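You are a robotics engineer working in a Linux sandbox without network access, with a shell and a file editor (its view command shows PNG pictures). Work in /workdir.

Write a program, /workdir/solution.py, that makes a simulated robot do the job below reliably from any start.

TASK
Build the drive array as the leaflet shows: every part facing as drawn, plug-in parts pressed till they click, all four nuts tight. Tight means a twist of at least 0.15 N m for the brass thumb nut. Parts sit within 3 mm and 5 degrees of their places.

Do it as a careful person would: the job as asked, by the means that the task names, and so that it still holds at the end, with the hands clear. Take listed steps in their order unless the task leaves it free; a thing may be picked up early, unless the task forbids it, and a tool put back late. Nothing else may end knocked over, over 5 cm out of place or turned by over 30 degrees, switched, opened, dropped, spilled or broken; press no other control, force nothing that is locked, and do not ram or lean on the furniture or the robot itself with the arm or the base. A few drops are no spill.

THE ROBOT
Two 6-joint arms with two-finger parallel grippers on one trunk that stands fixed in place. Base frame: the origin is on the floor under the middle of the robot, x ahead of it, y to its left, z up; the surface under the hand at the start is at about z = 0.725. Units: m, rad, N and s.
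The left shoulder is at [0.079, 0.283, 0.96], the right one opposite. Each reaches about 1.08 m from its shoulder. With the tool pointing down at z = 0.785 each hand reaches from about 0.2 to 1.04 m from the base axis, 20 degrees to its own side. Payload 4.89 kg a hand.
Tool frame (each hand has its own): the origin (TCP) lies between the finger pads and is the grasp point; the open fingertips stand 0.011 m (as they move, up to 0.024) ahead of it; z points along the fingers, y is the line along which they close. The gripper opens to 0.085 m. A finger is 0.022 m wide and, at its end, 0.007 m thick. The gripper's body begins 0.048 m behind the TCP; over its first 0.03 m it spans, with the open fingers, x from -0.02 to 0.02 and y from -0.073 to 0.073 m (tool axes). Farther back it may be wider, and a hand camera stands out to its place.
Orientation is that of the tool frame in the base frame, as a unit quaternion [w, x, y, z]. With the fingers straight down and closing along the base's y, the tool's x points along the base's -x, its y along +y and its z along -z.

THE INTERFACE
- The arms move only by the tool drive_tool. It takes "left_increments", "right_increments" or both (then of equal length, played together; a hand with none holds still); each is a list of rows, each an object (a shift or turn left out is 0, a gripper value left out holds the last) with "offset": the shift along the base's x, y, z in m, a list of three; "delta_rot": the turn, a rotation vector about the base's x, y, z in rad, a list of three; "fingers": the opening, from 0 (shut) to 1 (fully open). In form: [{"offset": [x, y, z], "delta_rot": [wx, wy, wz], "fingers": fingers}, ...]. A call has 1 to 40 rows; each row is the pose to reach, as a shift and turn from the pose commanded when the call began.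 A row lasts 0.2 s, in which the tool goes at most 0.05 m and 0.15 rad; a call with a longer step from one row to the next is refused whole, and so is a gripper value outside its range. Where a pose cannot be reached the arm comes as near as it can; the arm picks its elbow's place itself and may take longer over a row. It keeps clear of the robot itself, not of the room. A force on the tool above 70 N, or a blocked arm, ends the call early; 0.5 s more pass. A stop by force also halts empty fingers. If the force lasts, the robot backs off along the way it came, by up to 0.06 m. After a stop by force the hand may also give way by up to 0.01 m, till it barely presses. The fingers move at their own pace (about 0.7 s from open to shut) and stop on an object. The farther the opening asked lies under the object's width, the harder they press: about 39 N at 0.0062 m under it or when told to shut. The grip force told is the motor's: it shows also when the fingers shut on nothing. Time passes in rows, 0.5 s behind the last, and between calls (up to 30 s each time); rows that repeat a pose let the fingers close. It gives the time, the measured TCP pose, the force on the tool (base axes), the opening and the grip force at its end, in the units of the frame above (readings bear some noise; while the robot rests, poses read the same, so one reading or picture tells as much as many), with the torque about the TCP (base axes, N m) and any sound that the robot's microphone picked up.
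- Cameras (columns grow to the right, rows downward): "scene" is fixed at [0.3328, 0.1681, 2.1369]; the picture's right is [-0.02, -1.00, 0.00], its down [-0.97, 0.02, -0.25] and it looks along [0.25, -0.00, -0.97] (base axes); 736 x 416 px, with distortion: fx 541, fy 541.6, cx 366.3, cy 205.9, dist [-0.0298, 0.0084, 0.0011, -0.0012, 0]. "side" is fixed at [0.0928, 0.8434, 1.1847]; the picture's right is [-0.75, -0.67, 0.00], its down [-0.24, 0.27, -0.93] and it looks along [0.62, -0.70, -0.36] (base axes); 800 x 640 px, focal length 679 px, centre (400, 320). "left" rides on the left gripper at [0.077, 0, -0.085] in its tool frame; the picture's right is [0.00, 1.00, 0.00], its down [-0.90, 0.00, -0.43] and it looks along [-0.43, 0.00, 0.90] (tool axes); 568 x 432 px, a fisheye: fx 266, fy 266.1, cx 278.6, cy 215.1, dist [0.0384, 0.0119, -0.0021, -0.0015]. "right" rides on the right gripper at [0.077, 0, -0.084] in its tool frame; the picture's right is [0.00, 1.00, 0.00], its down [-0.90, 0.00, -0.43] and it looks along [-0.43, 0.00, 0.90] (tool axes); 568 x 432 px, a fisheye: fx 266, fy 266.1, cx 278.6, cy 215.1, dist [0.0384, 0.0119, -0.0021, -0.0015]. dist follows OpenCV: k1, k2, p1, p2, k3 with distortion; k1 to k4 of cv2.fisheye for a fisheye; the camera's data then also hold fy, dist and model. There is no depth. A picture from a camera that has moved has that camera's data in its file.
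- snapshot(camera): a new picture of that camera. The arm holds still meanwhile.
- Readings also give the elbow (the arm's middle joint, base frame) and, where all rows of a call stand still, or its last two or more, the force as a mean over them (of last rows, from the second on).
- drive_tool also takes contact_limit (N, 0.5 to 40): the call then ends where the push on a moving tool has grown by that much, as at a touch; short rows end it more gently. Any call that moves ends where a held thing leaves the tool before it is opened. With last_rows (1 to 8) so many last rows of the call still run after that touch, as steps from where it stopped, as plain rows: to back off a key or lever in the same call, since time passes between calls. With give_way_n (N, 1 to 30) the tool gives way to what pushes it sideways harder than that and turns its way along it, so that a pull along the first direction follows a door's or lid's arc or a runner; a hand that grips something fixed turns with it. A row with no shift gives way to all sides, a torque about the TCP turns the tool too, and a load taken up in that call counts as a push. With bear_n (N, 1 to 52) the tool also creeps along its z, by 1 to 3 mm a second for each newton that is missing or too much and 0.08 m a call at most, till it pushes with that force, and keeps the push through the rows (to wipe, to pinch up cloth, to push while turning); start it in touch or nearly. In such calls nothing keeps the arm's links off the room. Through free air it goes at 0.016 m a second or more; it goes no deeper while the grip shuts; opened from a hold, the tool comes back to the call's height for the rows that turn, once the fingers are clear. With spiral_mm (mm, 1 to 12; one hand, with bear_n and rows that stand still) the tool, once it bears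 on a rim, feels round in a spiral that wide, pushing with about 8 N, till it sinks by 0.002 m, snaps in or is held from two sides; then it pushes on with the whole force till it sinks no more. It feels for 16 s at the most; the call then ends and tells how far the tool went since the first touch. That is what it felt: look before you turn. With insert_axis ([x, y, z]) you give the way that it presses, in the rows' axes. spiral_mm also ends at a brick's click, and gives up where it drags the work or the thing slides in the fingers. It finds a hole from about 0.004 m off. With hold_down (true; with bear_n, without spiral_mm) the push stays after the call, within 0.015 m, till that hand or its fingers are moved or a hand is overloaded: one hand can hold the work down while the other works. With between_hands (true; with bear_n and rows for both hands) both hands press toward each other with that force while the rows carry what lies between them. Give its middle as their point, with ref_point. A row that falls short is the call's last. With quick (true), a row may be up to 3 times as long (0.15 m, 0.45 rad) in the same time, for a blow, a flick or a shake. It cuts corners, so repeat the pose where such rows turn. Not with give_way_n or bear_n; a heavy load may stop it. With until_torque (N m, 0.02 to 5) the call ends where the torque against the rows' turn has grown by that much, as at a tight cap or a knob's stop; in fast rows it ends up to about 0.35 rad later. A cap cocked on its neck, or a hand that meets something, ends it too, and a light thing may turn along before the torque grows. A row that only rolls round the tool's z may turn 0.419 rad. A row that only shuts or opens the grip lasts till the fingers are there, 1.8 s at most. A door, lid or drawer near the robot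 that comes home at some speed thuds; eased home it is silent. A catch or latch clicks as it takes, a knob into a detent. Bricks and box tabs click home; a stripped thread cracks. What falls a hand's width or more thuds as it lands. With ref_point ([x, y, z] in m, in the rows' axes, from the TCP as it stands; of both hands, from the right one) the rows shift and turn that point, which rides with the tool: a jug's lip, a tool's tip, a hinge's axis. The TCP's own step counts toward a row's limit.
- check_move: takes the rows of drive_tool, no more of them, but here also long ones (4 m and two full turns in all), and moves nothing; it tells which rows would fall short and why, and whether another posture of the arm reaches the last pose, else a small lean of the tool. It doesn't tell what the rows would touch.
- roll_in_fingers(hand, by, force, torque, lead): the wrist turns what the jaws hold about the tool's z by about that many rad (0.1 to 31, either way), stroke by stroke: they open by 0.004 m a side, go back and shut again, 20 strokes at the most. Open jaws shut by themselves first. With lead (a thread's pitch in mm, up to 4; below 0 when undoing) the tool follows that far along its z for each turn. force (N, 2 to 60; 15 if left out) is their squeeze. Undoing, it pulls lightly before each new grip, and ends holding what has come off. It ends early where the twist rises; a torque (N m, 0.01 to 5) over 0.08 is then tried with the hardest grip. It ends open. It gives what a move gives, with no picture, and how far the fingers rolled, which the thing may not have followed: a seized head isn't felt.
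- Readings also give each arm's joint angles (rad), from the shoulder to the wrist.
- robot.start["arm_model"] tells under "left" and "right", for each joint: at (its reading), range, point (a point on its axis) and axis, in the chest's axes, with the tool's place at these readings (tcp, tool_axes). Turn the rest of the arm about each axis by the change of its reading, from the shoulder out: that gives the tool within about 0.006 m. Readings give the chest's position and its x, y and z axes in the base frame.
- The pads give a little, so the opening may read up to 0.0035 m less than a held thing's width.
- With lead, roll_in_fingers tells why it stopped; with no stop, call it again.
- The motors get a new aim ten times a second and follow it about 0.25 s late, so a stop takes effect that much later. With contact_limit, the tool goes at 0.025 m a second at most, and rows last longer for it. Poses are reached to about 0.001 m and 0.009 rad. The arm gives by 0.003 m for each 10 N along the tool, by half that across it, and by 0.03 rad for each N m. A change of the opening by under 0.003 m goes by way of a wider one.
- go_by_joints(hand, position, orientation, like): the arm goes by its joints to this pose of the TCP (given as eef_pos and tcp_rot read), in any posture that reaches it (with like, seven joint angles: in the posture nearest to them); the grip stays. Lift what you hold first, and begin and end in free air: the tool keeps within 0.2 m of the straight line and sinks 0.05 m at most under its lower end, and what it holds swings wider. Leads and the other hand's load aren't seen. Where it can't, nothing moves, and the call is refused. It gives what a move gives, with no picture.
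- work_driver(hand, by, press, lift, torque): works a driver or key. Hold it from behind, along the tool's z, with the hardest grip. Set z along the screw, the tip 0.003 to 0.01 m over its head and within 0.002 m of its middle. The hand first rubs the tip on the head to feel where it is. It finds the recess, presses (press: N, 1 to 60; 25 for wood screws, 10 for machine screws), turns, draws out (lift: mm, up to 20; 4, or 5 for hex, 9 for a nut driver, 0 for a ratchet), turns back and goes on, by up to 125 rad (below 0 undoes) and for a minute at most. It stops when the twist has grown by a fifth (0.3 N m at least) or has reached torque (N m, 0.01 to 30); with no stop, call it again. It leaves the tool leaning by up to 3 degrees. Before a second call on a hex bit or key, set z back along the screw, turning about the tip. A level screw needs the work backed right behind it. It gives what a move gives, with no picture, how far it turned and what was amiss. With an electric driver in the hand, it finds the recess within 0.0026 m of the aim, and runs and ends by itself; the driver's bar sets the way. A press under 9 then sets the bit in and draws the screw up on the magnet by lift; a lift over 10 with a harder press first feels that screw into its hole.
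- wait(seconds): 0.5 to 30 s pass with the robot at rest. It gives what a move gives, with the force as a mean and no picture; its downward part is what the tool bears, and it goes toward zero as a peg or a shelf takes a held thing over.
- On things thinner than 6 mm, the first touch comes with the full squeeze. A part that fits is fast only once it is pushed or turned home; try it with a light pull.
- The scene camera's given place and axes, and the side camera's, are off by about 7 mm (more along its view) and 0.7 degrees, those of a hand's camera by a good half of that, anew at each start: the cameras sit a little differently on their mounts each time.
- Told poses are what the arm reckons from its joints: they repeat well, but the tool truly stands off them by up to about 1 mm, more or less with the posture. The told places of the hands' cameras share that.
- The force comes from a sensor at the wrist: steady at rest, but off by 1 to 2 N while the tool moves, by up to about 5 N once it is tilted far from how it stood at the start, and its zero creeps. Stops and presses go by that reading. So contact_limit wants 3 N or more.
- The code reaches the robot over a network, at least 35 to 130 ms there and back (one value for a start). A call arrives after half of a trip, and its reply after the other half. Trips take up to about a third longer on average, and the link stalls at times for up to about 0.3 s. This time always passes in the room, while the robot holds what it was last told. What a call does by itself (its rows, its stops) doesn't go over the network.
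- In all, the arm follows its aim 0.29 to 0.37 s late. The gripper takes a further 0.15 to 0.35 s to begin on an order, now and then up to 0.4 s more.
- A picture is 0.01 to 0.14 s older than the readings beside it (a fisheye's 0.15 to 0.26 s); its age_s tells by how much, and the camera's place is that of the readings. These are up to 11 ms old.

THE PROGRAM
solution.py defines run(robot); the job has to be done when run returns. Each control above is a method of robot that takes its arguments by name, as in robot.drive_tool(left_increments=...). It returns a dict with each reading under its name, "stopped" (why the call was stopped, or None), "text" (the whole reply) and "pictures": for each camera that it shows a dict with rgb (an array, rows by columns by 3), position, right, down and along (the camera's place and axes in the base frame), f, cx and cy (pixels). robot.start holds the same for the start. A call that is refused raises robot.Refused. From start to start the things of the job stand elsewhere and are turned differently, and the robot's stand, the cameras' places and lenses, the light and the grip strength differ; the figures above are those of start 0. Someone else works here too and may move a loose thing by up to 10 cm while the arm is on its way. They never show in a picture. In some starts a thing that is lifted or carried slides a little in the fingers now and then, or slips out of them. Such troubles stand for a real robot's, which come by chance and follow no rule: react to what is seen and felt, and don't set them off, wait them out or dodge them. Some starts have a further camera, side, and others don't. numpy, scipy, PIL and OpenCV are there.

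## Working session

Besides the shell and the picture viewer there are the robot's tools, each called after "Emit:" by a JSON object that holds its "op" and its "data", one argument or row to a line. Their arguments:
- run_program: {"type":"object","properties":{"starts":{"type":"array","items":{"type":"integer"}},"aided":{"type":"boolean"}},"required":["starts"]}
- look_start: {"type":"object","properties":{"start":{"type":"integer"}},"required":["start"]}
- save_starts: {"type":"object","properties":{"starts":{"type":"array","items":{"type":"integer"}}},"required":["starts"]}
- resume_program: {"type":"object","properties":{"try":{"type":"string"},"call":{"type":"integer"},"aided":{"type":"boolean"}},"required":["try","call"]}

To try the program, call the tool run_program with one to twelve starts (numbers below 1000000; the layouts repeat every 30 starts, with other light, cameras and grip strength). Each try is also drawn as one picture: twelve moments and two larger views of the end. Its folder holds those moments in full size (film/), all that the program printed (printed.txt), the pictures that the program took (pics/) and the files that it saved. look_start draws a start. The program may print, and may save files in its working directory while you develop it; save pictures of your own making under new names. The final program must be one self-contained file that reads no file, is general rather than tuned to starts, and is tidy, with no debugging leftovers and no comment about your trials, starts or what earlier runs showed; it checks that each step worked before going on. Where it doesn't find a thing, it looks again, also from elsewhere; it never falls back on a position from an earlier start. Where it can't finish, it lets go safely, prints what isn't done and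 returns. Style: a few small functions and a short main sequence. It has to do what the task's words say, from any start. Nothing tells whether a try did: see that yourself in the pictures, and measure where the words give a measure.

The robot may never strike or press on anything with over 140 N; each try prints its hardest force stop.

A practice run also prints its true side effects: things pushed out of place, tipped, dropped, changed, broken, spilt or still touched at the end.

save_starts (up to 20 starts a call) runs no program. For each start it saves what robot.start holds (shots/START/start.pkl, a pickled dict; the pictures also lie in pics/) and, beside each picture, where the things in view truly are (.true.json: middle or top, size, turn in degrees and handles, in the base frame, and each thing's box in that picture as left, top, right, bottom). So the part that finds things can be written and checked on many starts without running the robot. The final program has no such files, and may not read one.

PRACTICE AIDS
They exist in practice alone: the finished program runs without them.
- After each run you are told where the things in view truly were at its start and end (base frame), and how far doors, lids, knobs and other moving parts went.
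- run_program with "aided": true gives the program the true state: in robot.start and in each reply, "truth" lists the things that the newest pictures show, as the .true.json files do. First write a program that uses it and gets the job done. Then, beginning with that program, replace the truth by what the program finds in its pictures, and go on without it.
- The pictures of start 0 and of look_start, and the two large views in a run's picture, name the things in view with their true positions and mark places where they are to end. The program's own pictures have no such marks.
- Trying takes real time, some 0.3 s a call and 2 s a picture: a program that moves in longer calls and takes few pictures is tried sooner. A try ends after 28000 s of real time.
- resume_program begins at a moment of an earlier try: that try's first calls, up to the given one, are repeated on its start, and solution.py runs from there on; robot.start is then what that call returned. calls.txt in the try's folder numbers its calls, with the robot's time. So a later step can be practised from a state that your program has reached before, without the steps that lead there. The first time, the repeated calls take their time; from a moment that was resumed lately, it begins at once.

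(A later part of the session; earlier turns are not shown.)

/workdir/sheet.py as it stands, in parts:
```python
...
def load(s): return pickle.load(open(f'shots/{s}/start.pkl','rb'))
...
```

View /workdir/v/sheet0.png

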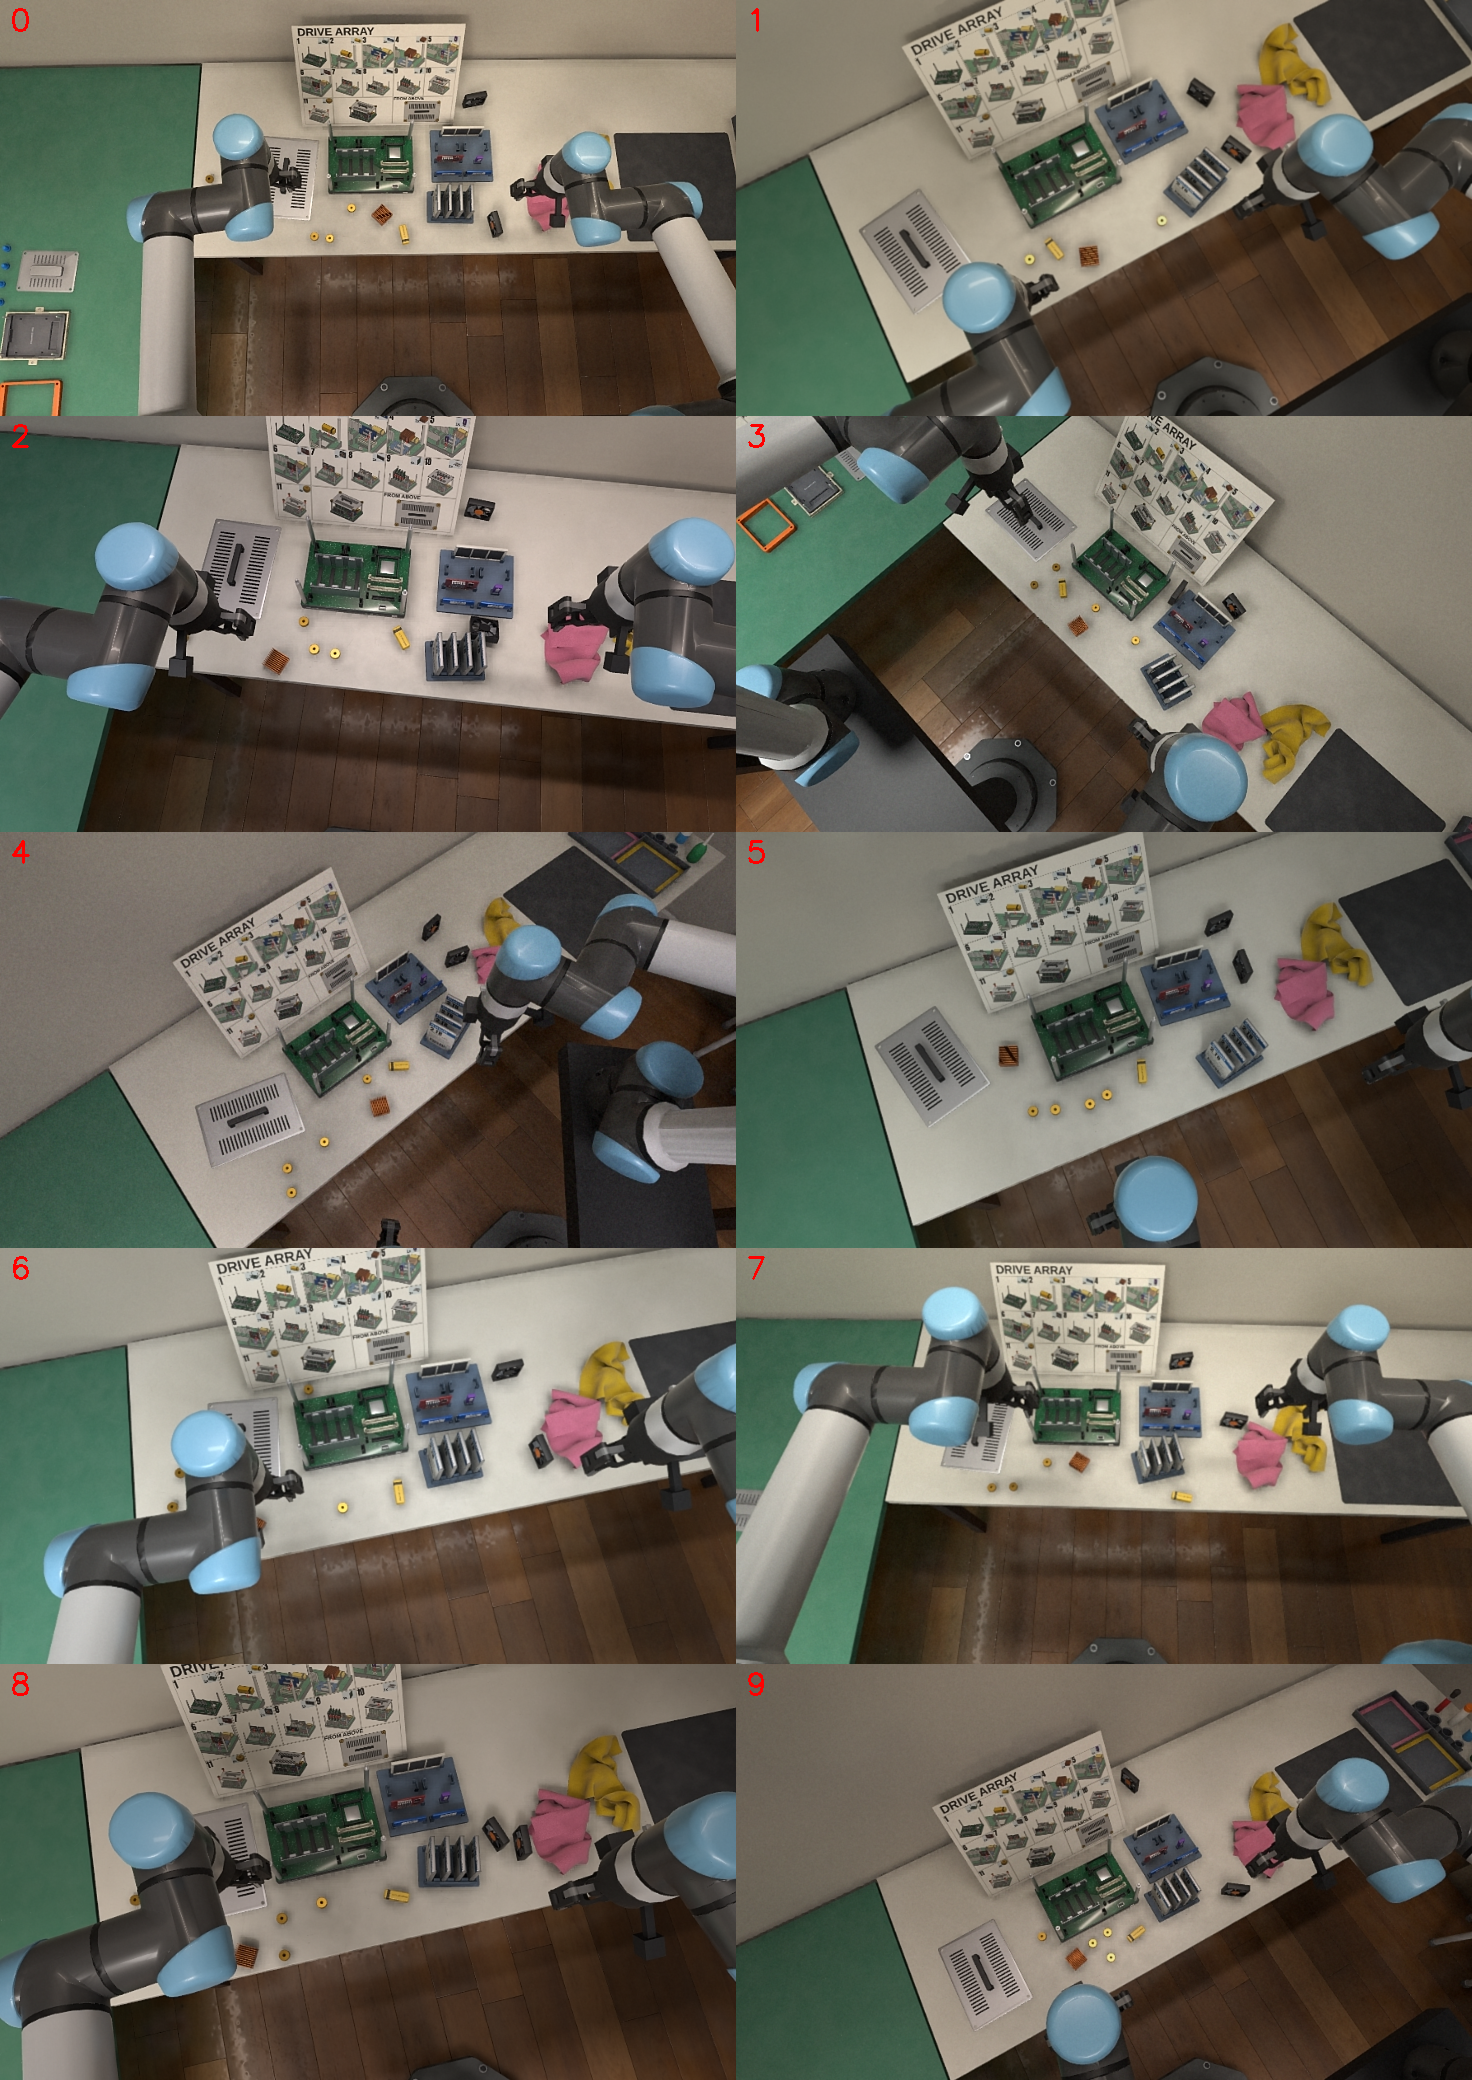

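```bash
cd /workdir; cat > tr.py <<'E'
import json,glob
def truth(s):
    out=[]
    for c in ['scene','left','right','side']:
        for t in json.load(open(f'shots/{s}/pics/000_{c}.true.json'))['things']:
            if not any(o['name']==t['name'] and o['centre']==t['centre'] for o in out): out.append(t)
    return out
if __name__=='__main__':
    names=set()
    for s in range(30):
        T=truth(s)
        print(s,len(T),'; '.join(f"{t['name'].split()[-1][:4]} {t['centre'][0]:.2f},{t['centre'][1]:.2f},{t['yaw']:.0f}" for t in sorted(T,key=lambda t:t['name'])))
        names|={(t['name'],tuple(t['size']),tuple(t['foot_top_z'])) for t in T}
    for n in sorted(names): print(n)
E
python3 tr.py
```

```text
0 16 driv 0.69,-0.02,-92; driv 0.69,-0.05,-92; driv 0.69,-0.08,-92; driv 0.69,-0.10,-92; batt 0.62,0.06,-170; stic 0.82,-0.14,-90; nut 0.61,0.26,173; nut 0.62,0.30,-83; card 0.82,-0.06,-90; fan 0.64,-0.17,-168; fan 1.00,-0.14,102; sink 0.67,0.12,135; filt 0.90,-0.10,-90; modu 0.78,-0.06,-90; modu 0.78,-0.14,-90; plat 0.79,0.38,-6
1 16 driv 0.64,-0.12,-72; driv 0.65,-0.14,-72; driv 0.65,-0.17,-72; driv 0.66,-0.20,-72; batt 0.67,0.19,10; stic 0.82,-0.17,-90; nut 0.68,0.25,61; nut 0.66,0.41,-13; card 0.82,-0.09,-90; fan 0.68,-0.27,-158; fan 0.83,-0.27,24; sink 0.62,0.13,-21; filt 0.90,-0.12,-90; modu 0.79,-0.08,-90; modu 0.79,-0.17,-90; plat 0.81,0.45,9
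2 16 driv 0.65,-0.14,-83; driv 0.65,-0.17,-83; driv 0.65,-0.19,-83; driv 0.66,-0.22,-83; batt 0.69,-0.06,33; stic 0.81,-0.26,-90; nut 0.64,0.12,19; nut 0.70,0.15,36; card 0.81,-0.18,-90; fan 0.72,-0.24,-95; fan 1.01,-0.21,-97; sink 0.61,0.20,155; filt 0.89,-0.22,-90; modu 0.78,-0.18,-90; modu 0.78,-0.26,-90; plat 0.82,0.33,-3
3 16 driv 0.69,-0.10,-107; driv 0.69,-0.13,-107; driv 0.68,-0.15,-107; driv 0.67,-0.18,-107; batt 0.67,0.23,50; stic 0.82,-0.14,-90; nut 0.70,0.29,123; nut 0.69,0.13,-41; card 0.82,-0.06,-90; fan 0.88,-0.00,7; fan 0.95,-0.14,-104; sink 0.62,0.13,170; filt 0.90,-0.10,-90; modu 0.78,-0.06,-90; modu 0.78,-0.14,-90; plat 0.76,0.46,-92
4 16 driv 0.46,-0.54,-116; driv 0.45,-0.57,-116; driv 0.44,-0.59,-116; driv 0.43,-0.62,-116; batt 0.56,-0.47,9; stic 0.52,-0.72,-135; nut 0.71,-0.26,-50; nut 0.79,-0.20,-17; card 0.57,-0.66,-135; fan 0.43,-0.80,29; fan 0.50,-0.89,-126; sink 0.59,-0.36,21; filt 0.60,-0.74,-135; modu 0.55,-0.63,-135; modu 0.49,-0.69,-135; plat 0.90,-0.30,-151
5 16 driv 0.73,-0.11,-79; driv 0.74,-0.14,-79; driv 0.74,-0.17,-79; driv 0.75,-0.20,-79; batt 0.79,0.04,-19; stic 0.91,-0.18,-95; nut 0.79,0.28,73; nut 0.76,0.17,176; card 0.91,-0.10,-95; fan 0.92,-0.27,-7; fan 1.04,-0.27,94; sink 0.93,0.29,161; filt 0.99,-0.14,-95; modu 0.88,-0.09,-95; modu 0.87,-0.17,-95; plat 0.98,0.45,15
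6 16 driv 0.74,-0.06,-89; driv 0.74,-0.08,-89; driv 0.74,-0.11,-89; driv 0.74,-0.14,-89; batt 0.70,0.03,-4; stic 0.87,-0.17,-92; nut 0.83,0.48,-112; nut 0.76,0.50,60; card 0.87,-0.09,-92; fan 0.92,-0.27,92; fan 0.72,-0.29,-174; sink 0.69,0.34,-129; filt 0.95,-0.13,-92; modu 0.84,-0.09,-92; modu 0.83,-0.17,-92; plat 0.87,0.34,-6
7 16 driv 0.68,-0.02,-75; driv 0.69,-0.05,-75; driv 0.69,-0.08,-75; driv 0.70,-0.10,-75; batt 0.60,-0.12,79; stic 0.82,-0.14,-90; nut 0.61,0.36,-31; nut 0.76,0.58,-150; card 0.82,-0.06,-90; fan 0.98,-0.13,-80; fan 0.81,-0.27,-101; sink 0.68,0.14,59; filt 0.90,-0.10,-90; modu 0.78,-0.06,-90; modu 0.78,-0.14,-90; plat 0.77,0.41,-6
8 16 driv 0.70,0.01,-102; driv 0.70,-0.02,-102; driv 0.69,-0.05,-102; driv 0.69,-0.07,-102; batt 0.66,0.08,66; stic 0.83,-0.06,-92; nut 0.77,0.60,-58; nut 0.68,0.23,140; card 0.83,0.02,-92; fan 0.70,-0.19,174; fan 0.73,-0.14,-163; sink 0.61,0.40,153; filt 0.91,-0.02,-92; modu 0.80,0.02,-92; modu 0.80,-0.06,-92; plat 0.81,0.42,1
9 16 driv 0.70,-0.10,-91; driv 0.70,-0.13,-91; driv 0.70,-0.16,-91; driv 0.70,-0.19,-91; batt 0.67,-0.01,100; stic 0.82,-0.24,-90; nut 0.77,0.20,64; nut 0.70,0.09,37; card 0.82,-0.16,-90; fan 1.06,-0.22,-166; fan 0.64,-0.30,-126; sink 0.68,0.15,103; filt 0.90,-0.20,-90; modu 0.78,-0.16,-90; modu 0.78,-0.24,-90; plat 0.76,0.37,2
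10 16 driv 0.69,-0.08,-122; driv 0.68,-0.10,-122; driv 0.66,-0.13,-122; driv 0.65,-0.15,-122; batt 0.62,-0.26,75; stic 0.83,-0.16,-94; nut 0.64,0.36,-128; nut 0.66,0.43,-19; card 0.83,-0.08,-94; fan 1.00,-0.27,55; fan 1.05,-0.18,-118; sink 0.68,0.03,106; filt 0.91,-0.13,-94; modu 0.80,-0.08,-94; modu 0.79,-0.16,-94; plat 0.82,0.34,0
11 16 driv 0.66,0.01,-101; driv 0.65,-0.02,-101; driv 0.65,-0.05,-101; driv 0.64,-0.08,-101; batt 0.63,0.34,118; stic 0.82,-0.09,-90; nut 0.61,0.24,-28; nut 0.67,0.27,-7; card 0.82,-0.01,-90; fan 0.73,-0.17,34; fan 0.96,-0.07,19; sink 0.64,0.14,42; filt 0.90,-0.05,-90; modu 0.78,-0.01,-90; modu 0.78,-0.09,-90; plat 0.79,0.43,1
12 16 driv 0.65,-0.09,-72; driv 0.66,-0.12,-72; driv 0.67,-0.15,-72; driv 0.68,-0.17,-72; batt 0.62,0.02,-11; stic 0.81,-0.18,-102; nut 0.65,0.52,164; nut 0.63,0.42,-176; card 0.82,-0.10,-102; fan 0.87,-0.11,-102; fan 0.73,-0.01,176; sink 0.67,0.14,56; filt 0.90,-0.16,-102; modu 0.79,-0.09,-102; modu 0.77,-0.17,-102; plat 0.81,0.47,74
13 16 driv 0.69,-0.06,-83; driv 0.69,-0.09,-83; driv 0.70,-0.12,-83; driv 0.70,-0.14,-83; batt 0.68,0.10,-5; stic 0.83,-0.17,-92; nut 0.71,0.47,-134; nut 0.67,0.22,-137; card 0.83,-0.09,-92; fan 0.67,-0.23,-60; fan 0.95,-0.29,97; sink 0.60,0.31,126; filt 0.91,-0.13,-92; modu 0.80,-0.09,-92; modu 0.79,-0.17,-92; plat 0.82,0.34,0
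14 16 driv 0.64,-0.08,-82; driv 0.65,-0.11,-82; driv 0.65,-0.14,-82; driv 0.66,-0.17,-82; batt 0.67,0.02,2; stic 0.82,-0.14,-90; nut 0.69,0.15,81; nut 0.92,0.23,103; card 0.82,-0.06,-90; fan 0.97,-0.19,-8; fan 0.74,-0.11,86; sink 0.65,0.34,167; filt 0.90,-0.10,-90; modu 0.78,-0.06,-90; modu 0.78,-0.14,-90; plat 0.82,0.40,0
15 16 driv 0.67,0.05,-76; driv 0.68,0.03,-76; driv 0.68,-0.00,-76; driv 0.69,-0.03,-76; batt 0.69,0.27,29; stic 0.82,-0.02,-81; nut 0.60,0.50,140; nut 0.60,0.24,138; card 0.81,0.06,-81; fan 0.68,0.15,-160; fan 0.66,-0.14,-148; sink 0.64,0.39,53; filt 0.90,0.03,-81; modu 0.78,0.06,-81; modu 0.79,-0.03,-81; plat 0.81,0.49,1
16 16 driv 0.69,-0.10,-87; driv 0.69,-0.13,-87; driv 0.69,-0.15,-87; driv 0.69,-0.18,-87; batt 0.65,0.19,88; stic 0.87,-0.26,-96; nut 0.65,0.33,43; nut 0.81,0.46,62; card 0.88,-0.18,-96; fan 1.08,-0.23,-26; fan 0.71,-0.28,160; sink 0.72,0.14,55; filt 0.95,-0.23,-96; modu 0.84,-0.17,-96; modu 0.83,-0.26,-96; plat 0.81,0.28,-8
17 16 driv 0.69,-0.03,-87; driv 0.70,-0.05,-87; driv 0.70,-0.08,-87; driv 0.70,-0.11,-87; batt 0.73,-0.21,123; stic 0.82,-0.14,-90; nut 0.63,0.43,-115; nut 0.64,0.50,37; card 0.82,-0.06,-90; fan 0.94,-0.14,-63; fan 0.64,0.16,142; sink 0.88,0.32,167; filt 0.90,-0.10,-90; modu 0.78,-0.06,-90; modu 0.78,-0.14,-90; plat 0.79,0.50,79
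18 16 driv 0.64,-0.03,-78; driv 0.64,-0.05,-78; driv 0.65,-0.08,-78; driv 0.66,-0.11,-78; batt 0.64,0.04,-93; stic 0.82,-0.13,-86; nut 0.67,0.52,134; nut 0.62,0.42,-32; card 0.82,-0.05,-86; fan 0.77,-0.21,16; fan 0.67,-0.23,9; sink 0.62,0.24,32; filt 0.90,-0.08,-86; modu 0.78,-0.05,-86; modu 0.79,-0.13,-86; plat 0.78,0.38,2
19 16 driv 0.74,-0.20,-86; driv 0.74,-0.23,-86; driv 0.74,-0.26,-86; driv 0.74,-0.29,-86; batt 0.77,-0.13,-81; stic 0.88,-0.22,-84; nut 0.65,0.21,-5; nut 0.71,0.15,22; card 0.87,-0.14,-84; fan 0.88,-0.33,-21; fan 0.68,-0.06,35; sink 0.72,0.04,-21; filt 0.95,-0.17,-84; modu 0.83,-0.14,-84; modu 0.84,-0.22,-84; plat 0.84,0.30,-1
20 16 driv 0.65,-0.01,-84; driv 0.65,-0.04,-84; driv 0.66,-0.07,-84; driv 0.66,-0.09,-84; batt 0.69,0.06,-59; stic 0.81,-0.10,-88; nut 0.66,0.27,126; nut 0.67,0.55,130; card 0.80,-0.02,-88; fan 1.05,-0.05,132; fan 0.84,-0.20,168; sink 0.62,0.08,164; filt 0.89,-0.06,-88; modu 0.77,-0.02,-88; modu 0.77,-0.10,-88; plat 0.83,0.47,-89
21 16 driv 0.66,0.04,-86; driv 0.67,0.02,-86; driv 0.67,-0.01,-86; driv 0.67,-0.04,-86; batt 0.63,0.18,-63; stic 0.80,-0.11,-95; nut 0.62,0.26,33; nut 0.63,0.36,-17; card 0.80,-0.03,-95; fan 0.93,-0.21,-23; fan 0.70,-0.23,-94; sink 0.70,0.32,-27; filt 0.88,-0.08,-95; modu 0.77,-0.03,-95; modu 0.76,-0.11,-95; plat 0.80,0.47,-168
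22 16 driv 0.67,-0.15,-68; driv 0.68,-0.18,-68; driv 0.69,-0.20,-68; driv 0.70,-0.23,-68; batt 0.67,-0.02,-137; stic 0.82,-0.24,-90; nut 0.61,0.22,85; nut 0.59,0.35,-163; card 0.82,-0.16,-90; fan 0.97,-0.28,-146; fan 0.85,-0.31,-102; sink 0.61,0.15,95; filt 0.90,-0.20,-90; modu 0.78,-0.16,-90; modu 0.78,-0.24,-90; plat 0.80,0.34,-115
23 16 driv 0.67,0.04,-98; driv 0.67,0.01,-98; driv 0.67,-0.01,-98; driv 0.66,-0.04,-98; batt 0.67,0.18,148; stic 0.82,-0.06,-91; nut 0.64,0.49,-157; nut 0.68,0.29,6; card 0.82,0.02,-91; fan 1.00,-0.20,-175; fan 0.70,-0.17,-21; sink 0.65,0.36,-165; filt 0.90,-0.02,-91; modu 0.79,0.02,-91; modu 0.78,-0.06,-91; plat 0.82,0.45,0
24 16 driv 0.66,0.19,-95; driv 0.65,0.16,-95; driv 0.65,0.13,-95; driv 0.65,0.10,-95; batt 0.61,0.27,107; stic 0.82,-0.04,-90; nut 0.62,0.42,68; nut 0.67,0.38,-176; card 0.82,0.04,-90; fan 0.98,-0.07,160; fan 0.73,0.04,-98; sink 0.64,0.51,-14; filt 0.90,0.00,-90; modu 0.78,0.04,-90; modu 0.78,-0.04,-90; plat 0.82,0.48,3
25 16 driv 0.65,-0.05,-80; driv 0.66,-0.08,-80; driv 0.66,-0.11,-80; driv 0.67,-0.14,-80; batt 0.61,0.34,75; stic 0.83,-0.14,-91; nut 0.68,0.10,53; nut 0.67,0.17,74; card 0.83,-0.06,-91; fan 0.69,-0.21,-6; fan 0.97,-0.24,-6; sink 0.61,0.12,-18; filt 0.91,-0.10,-91; modu 0.80,-0.06,-91; modu 0.79,-0.14,-91; plat 0.78,0.43,25
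26 16 driv 0.71,-0.07,-91; driv 0.70,-0.10,-91; driv 0.70,-0.12,-91; driv 0.70,-0.15,-91; batt 0.69,0.18,-96; stic 0.83,-0.13,-89; nut 0.62,0.49,-118; nut 0.61,0.34,34; card 0.83,-0.05,-89; fan 0.63,0.11,-143; fan 0.63,-0.24,33; sink 0.63,0.23,8; filt 0.91,-0.09,-89; modu 0.79,-0.05,-89; modu 0.79,-0.13,-89; plat 0.81,0.39,-7
27 16 driv 0.65,-0.05,-95; driv 0.65,-0.07,-95; driv 0.64,-0.10,-95; driv 0.64,-0.13,-95; batt 0.70,-0.20,-118; stic 0.82,-0.14,-90; nut 0.61,0.36,175; nut 0.67,0.20,43; card 0.82,-0.06,-90; fan 0.77,-0.23,-56; fan 0.65,0.04,22; sink 0.63,0.43,46; filt 0.90,-0.10,-90; modu 0.78,-0.06,-90; modu 0.78,-0.14,-90; plat 0.80,0.40,179
28 16 driv 0.73,-0.08,-89; driv 0.73,-0.11,-89; driv 0.74,-0.14,-89; driv 0.74,-0.17,-89; batt 0.72,0.22,128; stic 0.91,-0.19,-87; nut 0.86,0.47,45; nut 0.77,0.49,-178; card 0.91,-0.11,-87; fan 0.93,-0.22,-10; fan 1.08,-0.21,94; sink 0.79,0.22,-144; filt 0.99,-0.14,-87; modu 0.87,-0.11,-87; modu 0.88,-0.19,-87; plat 0.93,0.34,0
29 16 driv 0.67,-0.12,-80; driv 0.67,-0.15,-80; driv 0.68,-0.18,-80; driv 0.68,-0.21,-80; batt 0.66,-0.32,129; stic 0.82,-0.21,-90; nut 0.67,0.34,77; nut 0.66,0.27,-42; card 0.82,-0.13,-90; fan 0.65,-0.03,90; fan 0.87,-0.36,116; sink 0.62,0.19,40; filt 0.91,-0.17,-90; modu 0.79,-0.13,-90; modu 0.79,-0.21,-90; plat 0.82,0.29,0
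('array drive', (0.01, 0.07, 0.1), (0.733, 0.833))
('backup battery', (0.05, 0.018, 0.02), (0.725, 0.745))
('boot stick', (0.017, 0.008, 0.041), (0.733, 0.774))
('brass thumb nut', (0.022, 0.022, 0.014), (0.725, 0.739))
('controller card', (0.07, 0.009, 0.054), (0.733, 0.787))
('cooling fan', (0.06, 0.015, 0.06), (0.725, 0.769))
('cooling fan', (0.06, 0.015, 0.06), (0.725, 0.785))
('cooling fan', (0.06, 0.015, 0.06), (0.725, 0.794))
('cooling fan', (0.06, 0.015, 0.06), (0.733, 0.793))
('copper heat sink', (0.04, 0.04, 0.024), (0.725, 0.749))
('dust filter', (0.112, 0.006, 0.056), (0.733, 0.789))
('memory module', (0.068, 0.004, 0.03), (0.733, 0.763))
('top plate', (0.23, 0.16, 0.028), (0.725, 0.753))
```

View /workdir/v/sheet1.png

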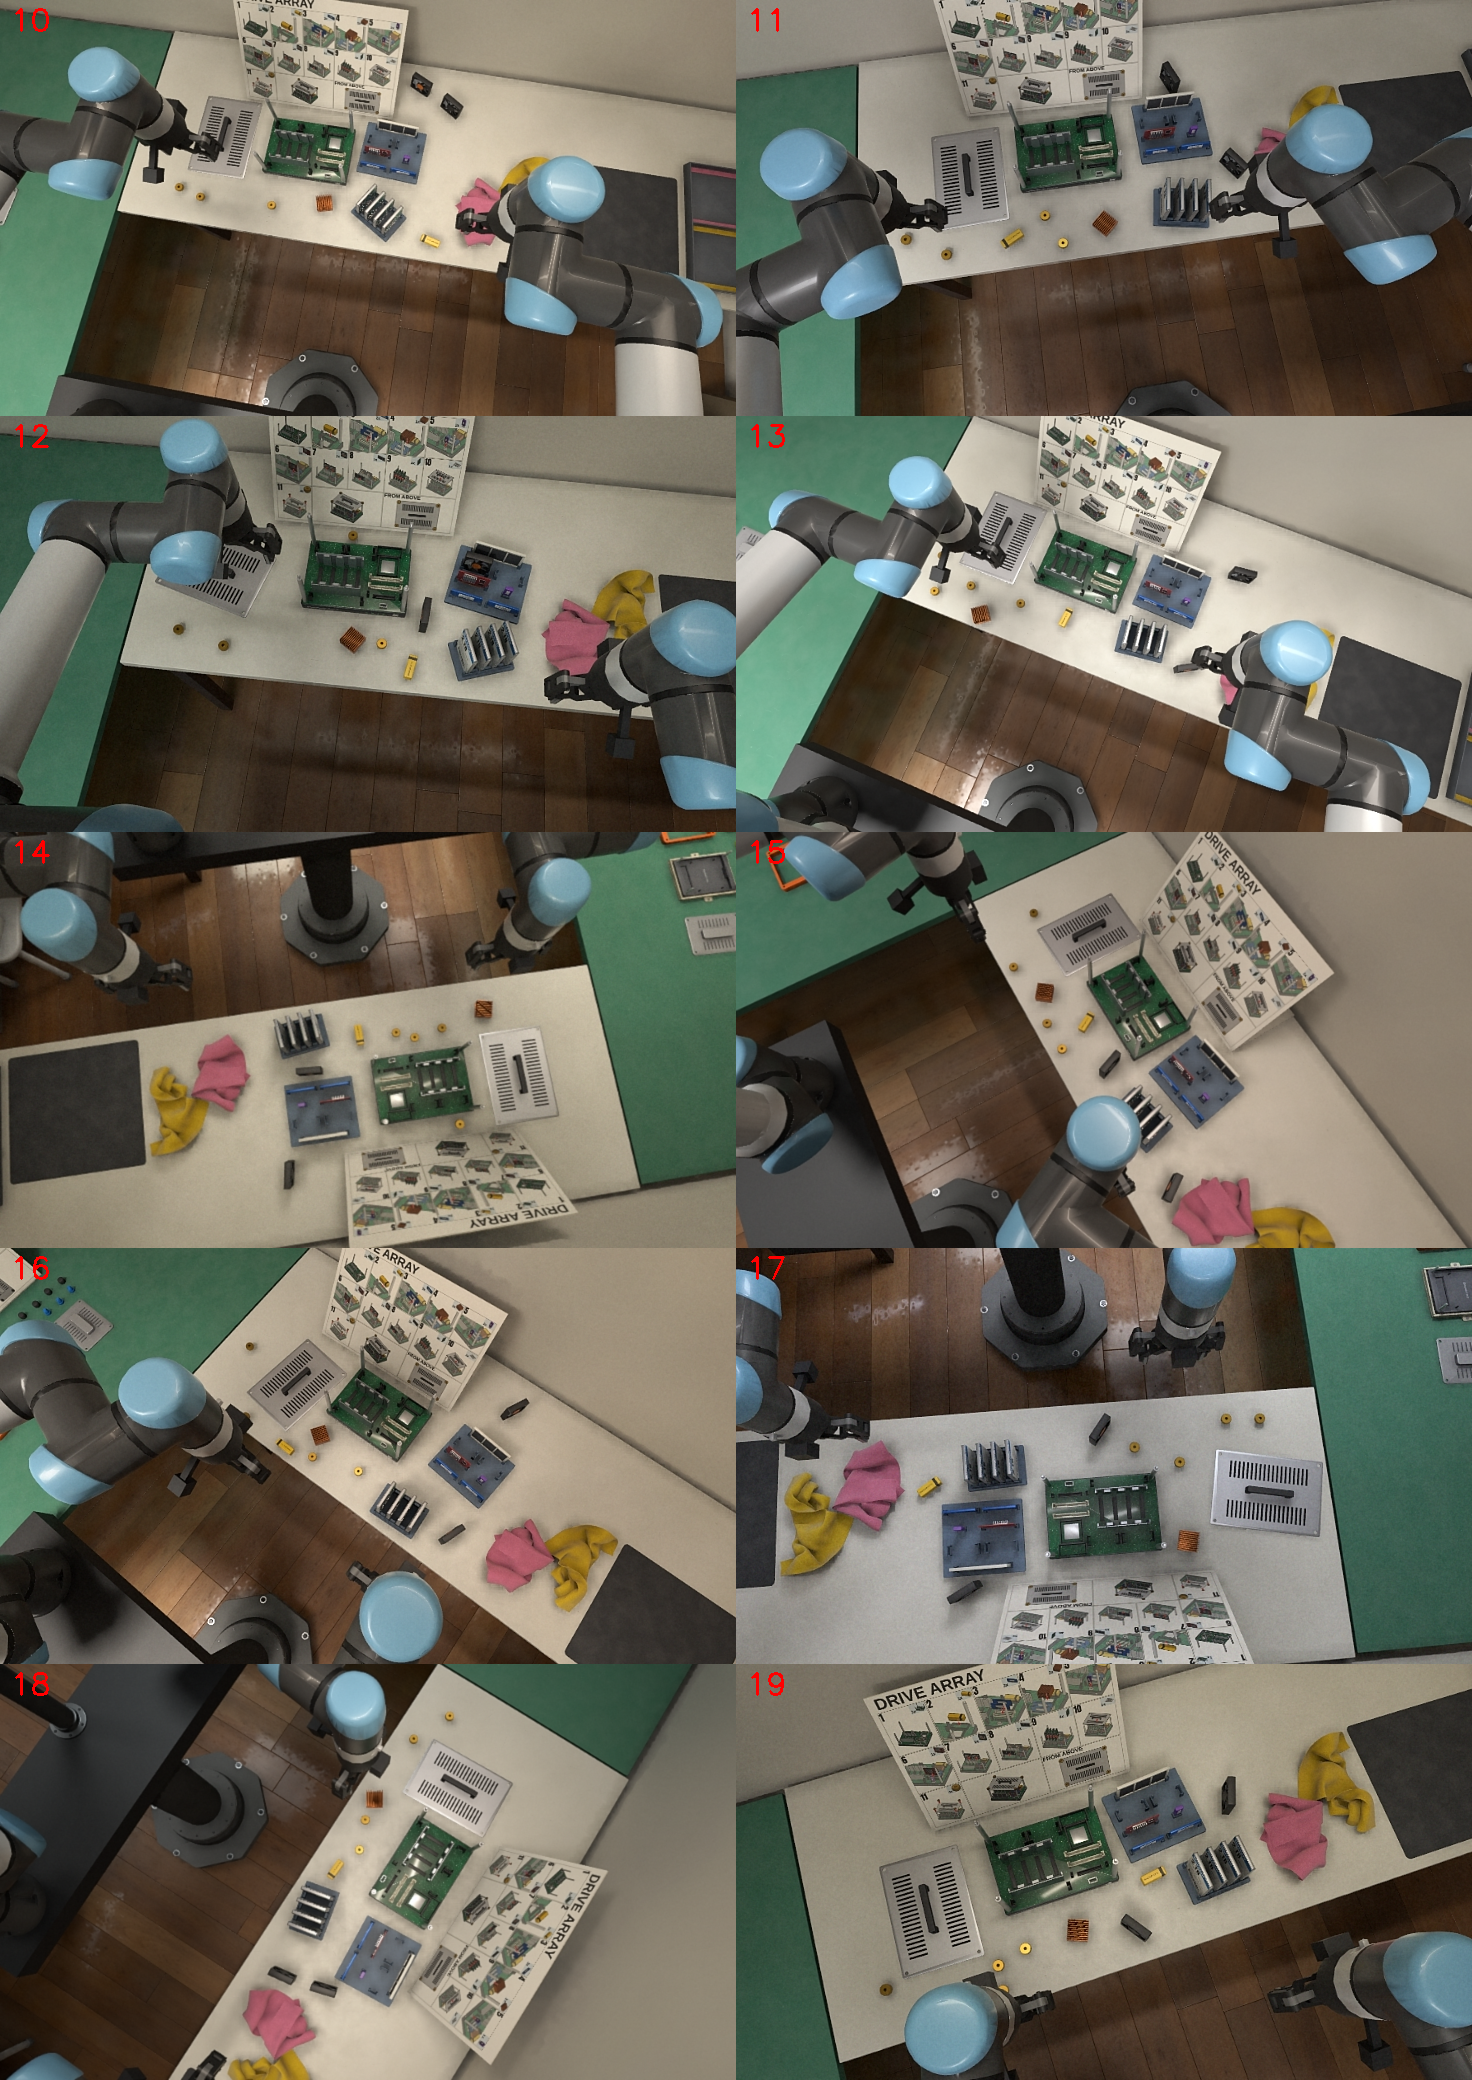

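```bash
cd /workdir; cat > geo.py <<'E'
import numpy as np, cv2
def project(p, P):
    P=np.asarray(P,float); d=P-np.asarray(p['position'])
    x,y,z=d@np.asarray(p['right']),d@np.asarray(p['down']),d@np.asarray(p['along'])
    k=p.get('dist'); fy=p.get('fy',p['f'])
    if p.get('model')=='fisheye':
        r=np.hypot(x,y)+1e-12; t=np.arctan2(r,z); t2=t*t
        s=t*(1+t2*(k[0]+t2*(k[1]+t2*(k[2]+t2*k[3]))))/r
        u,v=x*s,y*s
    else:
        u,v=x/z,y/z
        if k is not None:
            r2=u*u+v*v; g=1+r2*(k[0]+r2*(k[1]+r2*k[4]))
            u,v=u*g+2*k[2]*u*v+k[3]*(r2+2*u*u), v*g+k[2]*(r2+2*v*v)+2*k[3]*u*v
    return np.stack([p['f']*u+p['cx'],fy*v+p['cy']],-1)
def ray(p,uv):
    uv=np.asarray(uv,float); fy=p.get('fy',p['f']); k=p.get('dist')
    u,v=(uv[...,0]-p['cx'])/p['f'],(uv[...,1]-p['cy'])/fy
    if p.get('model')=='fisheye':
        rd=np.hypot(u,v)+1e-12; t=rd.copy()
        for _ in range(12):
            t2=t*t; t=rd/(1+t2*(k[0]+t2*(k[1]+t2*(k[2]+t2*k[3]))))
        c=np.stack([u/rd*np.sin(t),v/rd*np.sin(t),np.cos(t)],-1)
    else:
        x,y=u,v
        if k is not None:
            for _ in range(8):
                r2=x*x+y*y; g=1+r2*(k[0]+r2*(k[1]+r2*k[4]))
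                x,y=(u-2*k[2]*x*y-k[3]*(r2+2*x*x))/g,(v-k[2]*(r2+2*y*y)-2*k[3]*x*y)/g
        c=np.stack([x,y,np.ones_like(x)],-1); c/=np.linalg.norm(c,axis=-1,keepdims=True)
    return c@np.array([p['right'],p['down'],p['along']])
def onplane(p,uv,z):
    d=ray(p,uv); o=np.asarray(p['position']); return o+d*((z-o[2])/d[...,2])[...,None]
def tri(obs):
    A=np.zeros((3,3));b=np.zeros(3)
    for p,uv in obs:
        d=ray(p,uv); M=np.eye(3)-np.outer(d,d); A+=M; b+=M@np.asarray(p['position'])
    X=np.linalg.solve(A,b)
    return X,[np.round(project(p,X)-uv,1) for p,uv in obs]
E
python3 -c "
from geo import *; from sheet import load
d=load(0)['pictures']
print(tri([(d['scene'],(292,26)),(d['side'],(137,196))]))
print(tri([(d['scene'],(466,23)),(d['side'],(331,169))]))
print(tri([(d['scene'],(303,127)),(d['side'],(208,377))]))
print(onplane(d['scene'],np.array([(303,127),(457,124),(329,193),(413,192),(329,140),(412,138)]),.73))
from tr import truth
for s in range(30):
  for t in truth(s):
    if t['name']=='cooling fan' and (t['foot_top_z']!=[0.725,0.785] or t['tilt']): print(s,t)
"

```

```text
(array([1.07970849, 0.33553207, 0.98950137]), [array([-1.5, -1.1]), array([2.9, 1.1])])
(array([ 1.09035849, -0.08292096,  0.98197122]), [array([-2.7, -3. ]), array([4.8, 1.4])])
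(array([0.92767551, 0.33772826, 0.7331126 ]), [array([-1.8, -1.6]), array([4.3, 1.1])])
[[ 0.92407637  0.33313144  0.73      ]
 [ 0.92489375 -0.09763291  0.73      ]
 [ 0.73134093  0.26100023  0.73      ]
 [ 0.72969464  0.03396496  0.73      ]
 [ 0.88390242  0.26064433  0.73      ]
 [ 0.88537402  0.03021934  0.73      ]]
2 {'name': 'cooling fan', 'centre': [0.722, -0.236, 0.747], 'size': [0.06, 0.015, 0.06], 'yaw': -95.0, 'tilt': 59, 'foot_top_z': [0.725, 0.769], 'box': [469, 200, 499, 227]}
12 {'name': 'cooling fan', 'centre': [0.866, -0.112, 0.763], 'size': [0.06, 0.015, 0.06], 'yaw': -102.0, 'tilt': 0, 'foot_top_z': [0.733, 0.793], 'box': [462, 134, 494, 160]}
22 {'name': 'cooling fan', 'centre': [0.853, -0.308, 0.76], 'size': [0.06, 0.015, 0.06], 'yaw': -102.0, 'tilt': 9, 'foot_top_z': [0.725, 0.794], 'box': [229, 295, 264, 302]}
28 {'name': 'cooling fan', 'centre': [0.929, -0.224, 0.763], 'size': [0.06, 0.015, 0.06], 'yaw': -10.0, 'tilt': 0, 'foot_top_z': [0.733, 0.793], 'box': [479, 138, 497, 171]}
```

```bash
cd /workdir; cat > base_dev.py <<'E'
import numpy as np, cv2, pickle, time
from scipy.spatial.transform import Rotation as Rot
def rot_of(q): return Rot.from_quat([q[1],q[2],q[3],q[0]])
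def down(yaw=0.0,pitch=0.0):
    return Rot.from_euler('z',yaw)*Rot.from_euler('y',np.pi-pitch)
class Dev:
    def __init__(s,robot):
        s.r=robot; s.last=robot.start; s.n=0; s.pics={}
    def pose(s,h): return np.array(s.last[h+'_eef_pos']),rot_of(s.last[h+'_tcp_rot'])
    def move(s,h,p,R=None,f=None,step=0.04,**kw):
        p0,R0=s.pose(h); d=np.array(p)-p0
        w=(R*R0.inv()).as_rotvec() if R is not None else np.zeros(3)
        n=max(1,int(np.ceil(max(np.linalg.norm(d)/step,np.linalg.norm(w)/0.14))))
        rows=[{'offset':list(d*(i+1)/n),'delta_rot':list(w*(i+1)/n)} for i in range(n)]
        if f is not None:
            for r in rows: r['fingers']=f
        t=time.time()
        s.last=s.r.drive_tool(**{h+'_increments':rows},**kw)
        print('move',h,np.round(p,4),'->',s.last[h+'_eef_pos'],s.last['stopped'],list(s.last['pictures']),round(time.time()-t,2))
        return s.last
    def snap(s,cam,name):
        r=s.r.snapshot(camera=cam); p=dict(r['pictures'][cam])
        for k in r:
            if k not in('pictures','text','truth'): p['_'+k]=r[k]
        s.pics[name]=p; return p
    def save(s,fn='pics.pkl'): pickle.dump(s.pics,open(fn,'wb'))
E
cat base_dev.py > solution.py; cat >> solution.py <<'E'
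def run(robot):
    D=Dev(robot)
    print({k:v for k,v in robot.start.items() if k=='truth'})
    cam=np.array([0.077,0,-0.085])
    D.move('right',[0.6,-0.4,1.05])
    print(D.last['text'])
    R=down(0,np.radians(33))
    up=np.array([0.527,0,0.85]); nrm=np.array([-0.85,0,0.527])
    for j,v in enumerate([0.27,0.19,0.12]):
        ys=[0.285,0.205,0.125,0.045,-0.035]
        for i,y in enumerate(ys if j%2==0 else ys[::-1]):
            c=np.array([0.925,y,0.73])+up*v+nrm*(0.155 if j<2 else 0.19)
            D.move('left',c-R.apply(cam),R)
            D.snap('left',f'leaf{j}_{y}')
    D.move('left',[0.75,0.0,0.98],down())
    D.move('left',[0.8,0.15,0.92],down()); D.snap('left','base0')
    D.move('left',[0.86,0.15,0.92],down()); D.snap('left','base1')
    D.save()
E
```

```text
(no output)
```

Emit:
{"op": "run_program", "data": {
  "starts": [0],
  "aided": true
}}

```text
start 0: the program ran to its end; ended at 31 s after 36 calls; force stops 0; side effects: none; picture: runs/003_start0/film.png
truly, at the start (base frame, m): cooling fan middle [0.64, -0.174, 0.755], turned -168.0 degrees; cooling fan middle [0.996, -0.143, 0.755], turned 102.0 degrees; dust filter middle [0.9, -0.1, 0.761], turned -90.0 degrees; top plate middle [0.785, 0.382, 0.739], turned -6.0 degrees; backup battery middle [0.62, 0.064, 0.735], turned -170.0 degrees; memory module middle [0.784, -0.059, 0.748], turned -90.0 degrees; memory module middle [0.784, -0.141, 0.748], turned -90.0 degrees; copper heat sink middle [0.673, 0.122, 0.737], turned 135.0 degrees; boot stick middle [0.82, -0.142, 0.753], turned -90.0 degrees; controller card middle [0.818, -0.062, 0.76], turned -90.0 degrees; array drive middle [0.695, -0.02, 0.783], turned -92.0 degrees; array drive middle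 [0.694, -0.048, 0.783], turned -92.0 degrees; array drive middle [0.693, -0.076, 0.783], turned -92.0 degrees; array drive middle [0.692, -0.104, 0.783], turned -92.0 degrees; brass thumb nut middle [0.612, 0.26, 0.732], turned 173.0 degrees; brass thumb nut middle [0.618, 0.301, 0.732], turned -83.0 degrees
truly, at the end (base frame, m): cooling fan middle [0.64, -0.174, 0.755], turned -168.0 degrees; cooling fan middle [0.996, -0.143, 0.755], turned 102.0 degrees; dust filter middle [0.9, -0.1, 0.761], turned -90.0 degrees; top plate middle [0.785, 0.382, 0.739], turned -6.0 degrees; backup battery middle [0.62, 0.064, 0.735], turned -170.0 degrees; memory module middle [0.784, -0.059, 0.748], turned -90.0 degrees; memory module middle [0.784, -0.141, 0.748], turned -90.0 degrees; copper heat sink middle [0.673, 0.122, 0.737], turned 135.0 degrees; boot stick middle [0.82, -0.142, 0.753], turned -90.0 degrees; controller card middle [0.818, -0.062, 0.76], turned -90.0 degrees; array drive middle [0.695, -0.02, 0.783], turned -92.0 degrees; array drive middle [0.694, -0.048, 0.783], turned -92.0 degrees; array drive middle [0.693, -0.076, 0.783], turned -92.0 degrees; array drive middle [0.692, -0.104, 0.783], turned -92.0 degrees; brass thumb nut middle [0.612, 0.26, 0.732], turned 173.0 degrees; brass thumb nut middle [0.618, 0.301, 0.732], turned -83.0 degrees
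oot_top_z': [0.733, 0.833]}, {'name': 'brass thumb nut', 'centre': [0.612, 0.26, 0.732], 'size': [0.022, 0.022, 0.014], 'yaw': 173.0, 'tilt': 0, 'foot_top_z': [0.725, 0.739]}, {'name': 'brass thumb nut', 'centre': [0.618, 0.301, 0.732], 'size': [0.022, 0.022, 0.014], 'yaw': -83.0, 'tilt': 0, 'foot_top_z': [0.725, 0.739]}]}
move right [ 0.6  -0.4   1.05] -> [0.6005, -0.3999, 1.0499] None [] 1.68
time_s: 2.0
left_eef_pos: [0.6589, 0.3675, 1.0574]
left_tcp_rot: [0.0, 0.001, 1.0, 0.0]
left_wrist_force: [-0.1, 0.0, 0.0]
left_torque: [0.0, -0.02, 0.01]
left_opening: 0.0853
left_grasp_force: 0.0
left_joint angles: [-0.138, 0.241, 0.0, 1.518, 1.759, 1.571, -0.14]
left_elbow: [0.1609, 0.4269, 1.3732]
right_eef_pos: [0.6005, -0.3999, 1.0499]
right_tcp_rot: [0.001, 0.0, 1.0, 0.001]
right_wrist_force: [-0.6, -0.4, 0.1]
right_torque: [0.04, -0.06, -0.01]
right_opening: 0.0853
right_grasp_force: 0.1
right_joint angles: [-0.215, 0.099, 0.0, 1.705, 1.806, 1.569, -0.213]
right_elbow: [0.1031, -0.422, 1.3829]
right joints allow a turn about the tool's z of: [3.142, -2.793]
chest position: [-0.0001, -0.0, 0.9601]
chest axes: [[1.0, -0.0001, 0.0], [0.0001, 1.0, 0.0], [0.0, 0.0, 1.0]]
move left [1.0464 0.285  1.0118] -> [1.0461, 0.2861, 1.0124] None [] 2.66
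move left [1.0464 0.205  1.0118] -> [1.0472, 0.2043, 1.0117] None [] 1.88
move left [1.0464 0.125  1.0118] -> [1.0456, 0.182, 1.0105] None [] 1.02
move left [1.0464 0.045  1.0118] -> [1.0434, 0.1708, 1.0101] None [] 1.68
move left [ 1.0464 -0.035   1.0118] -> [1.0408, 0.1597, 1.01] None [] 1.19
move left [ 1.0043 -0.035   0.9438] -> [1.0286, 0.1066, 0.9907] None [] 1.31
move left [1.0043 0.045  0.9438] -> [1.0047, 0.0457, 0.9443] None [] 1.35
move left [1.0043 0.125  0.9438] -> [1.004, 0.1246, 0.9438] None [] 1.13
move left [1.0043 0.205  0.9438] -> [1.005, 0.2053, 0.9437] None [] 0.98
move left [1.0043 0.285  0.9438] -> [1.0038, 0.2848, 0.9436] None [] 1.1
move left [0.9376 0.285  0.9028] -> [0.9377, 0.285, 0.9031] None [] 1.14
move left [0.9376 0.205  0.9028] -> [0.9374, 0.2049, 0.9028] None [] 1.14
move left [0.9376 0.125  0.9028] -> [0.9379, 0.1246, 0.9028] None [] 1.13
move left [0.9376 0.045  0.9028] -> [0.9377, 0.0456, 0.9021] None [] 0.82
move left [ 0.9376 -0.035   0.9028] -> [0.9373, -0.0357, 0.9033] None [] 0.89
move left [0.75 0.   0.98] -> [0.7504, 0.0003, 0.9803] None [] 1.47
move left [0.8  0.15 0.92] -> [0.7995, 0.1502, 0.9192] None [] 2.11
move left [0.86 0.15 0.92] -> [0.8597, 0.1501, 0.9203] None [] 0.82
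```

```bash
cd /workdir; ls -R runs/003_start0 | head -60; cat runs/003_start0/calls.txt | head -5; cat > leaf.py <<'E'
import pickle,numpy as np,cv2,glob
from geo import *
P=pickle.load(open(glob.glob('runs/003_start0/**/pics.pkl',recursive=True)[0],'rb'))
up=np.array([0.527,0,0.85]); o=np.array([0.925,0.345,0.73])
res=0.0003
u,v=np.meshgrid(np.arange(0,0.45,res),np.arange(0.31,-0.01,-res))
X=o+u[...,None]*np.array([0,-1,0])+v[...,None]*up
best=np.full(u.shape,1e9); out=np.zeros(u.shape+(3,),np.uint8)
for k,p in P.items():
    if not k.startswith('leaf'): continue
    uv=project(p,X).astype(np.float32)
    im=cv2.remap(p['rgb'],uv[...,0],uv[...,1],cv2.INTER_CUBIC)
    d=np.linalg.norm(X-p['position'],axis=-1)+(uv[...,1]>250)*1+(uv[...,1]<3)*1
    m=d<best; out[m]=im[m]; best[m]=d[m]
cv2.imwrite('v/leaf.png',out[...,::-1])
E
python3 leaf.py
```

```text
runs/003_start0:
calls.txt
film
film.png
pics
pics.pkl
printed.txt
solution.py

runs/003_start0/film:
00_0s.png
01_6s.png
02_6s.png
03_11s.png
04_11s.png
05_16s.png
06_16s.png
07_22s.png
08_22s.png
09_28s.png
10_28s.png
11_31s.png

runs/003_start0/pics:
000_left.json
000_left.png
000_right.json
000_right.png
000_scene.json
000_scene.png
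000_side.json
000_side.png
004_left.json
004_left.png
006_left.json
006_left.png
008_left.json
008_left.png
011_left.json
011_left.png
013_left.json
013_left.png
015_left.json
015_left.png
017_left.json
017_left.png
020_left.json
020_left.png
022_left.json
022_left.png
024_left.json
024_left.png
026_left.json
026_left.png
029_left.json
029_left.png
031_left.json
031_left.png
033_left.json
033_left.png
1 2.0 s drive_tool
2 5.7 s drive_tool
3 5.7 s snapshot
4 8.0 s drive_tool
5 8.1 s snapshot
```

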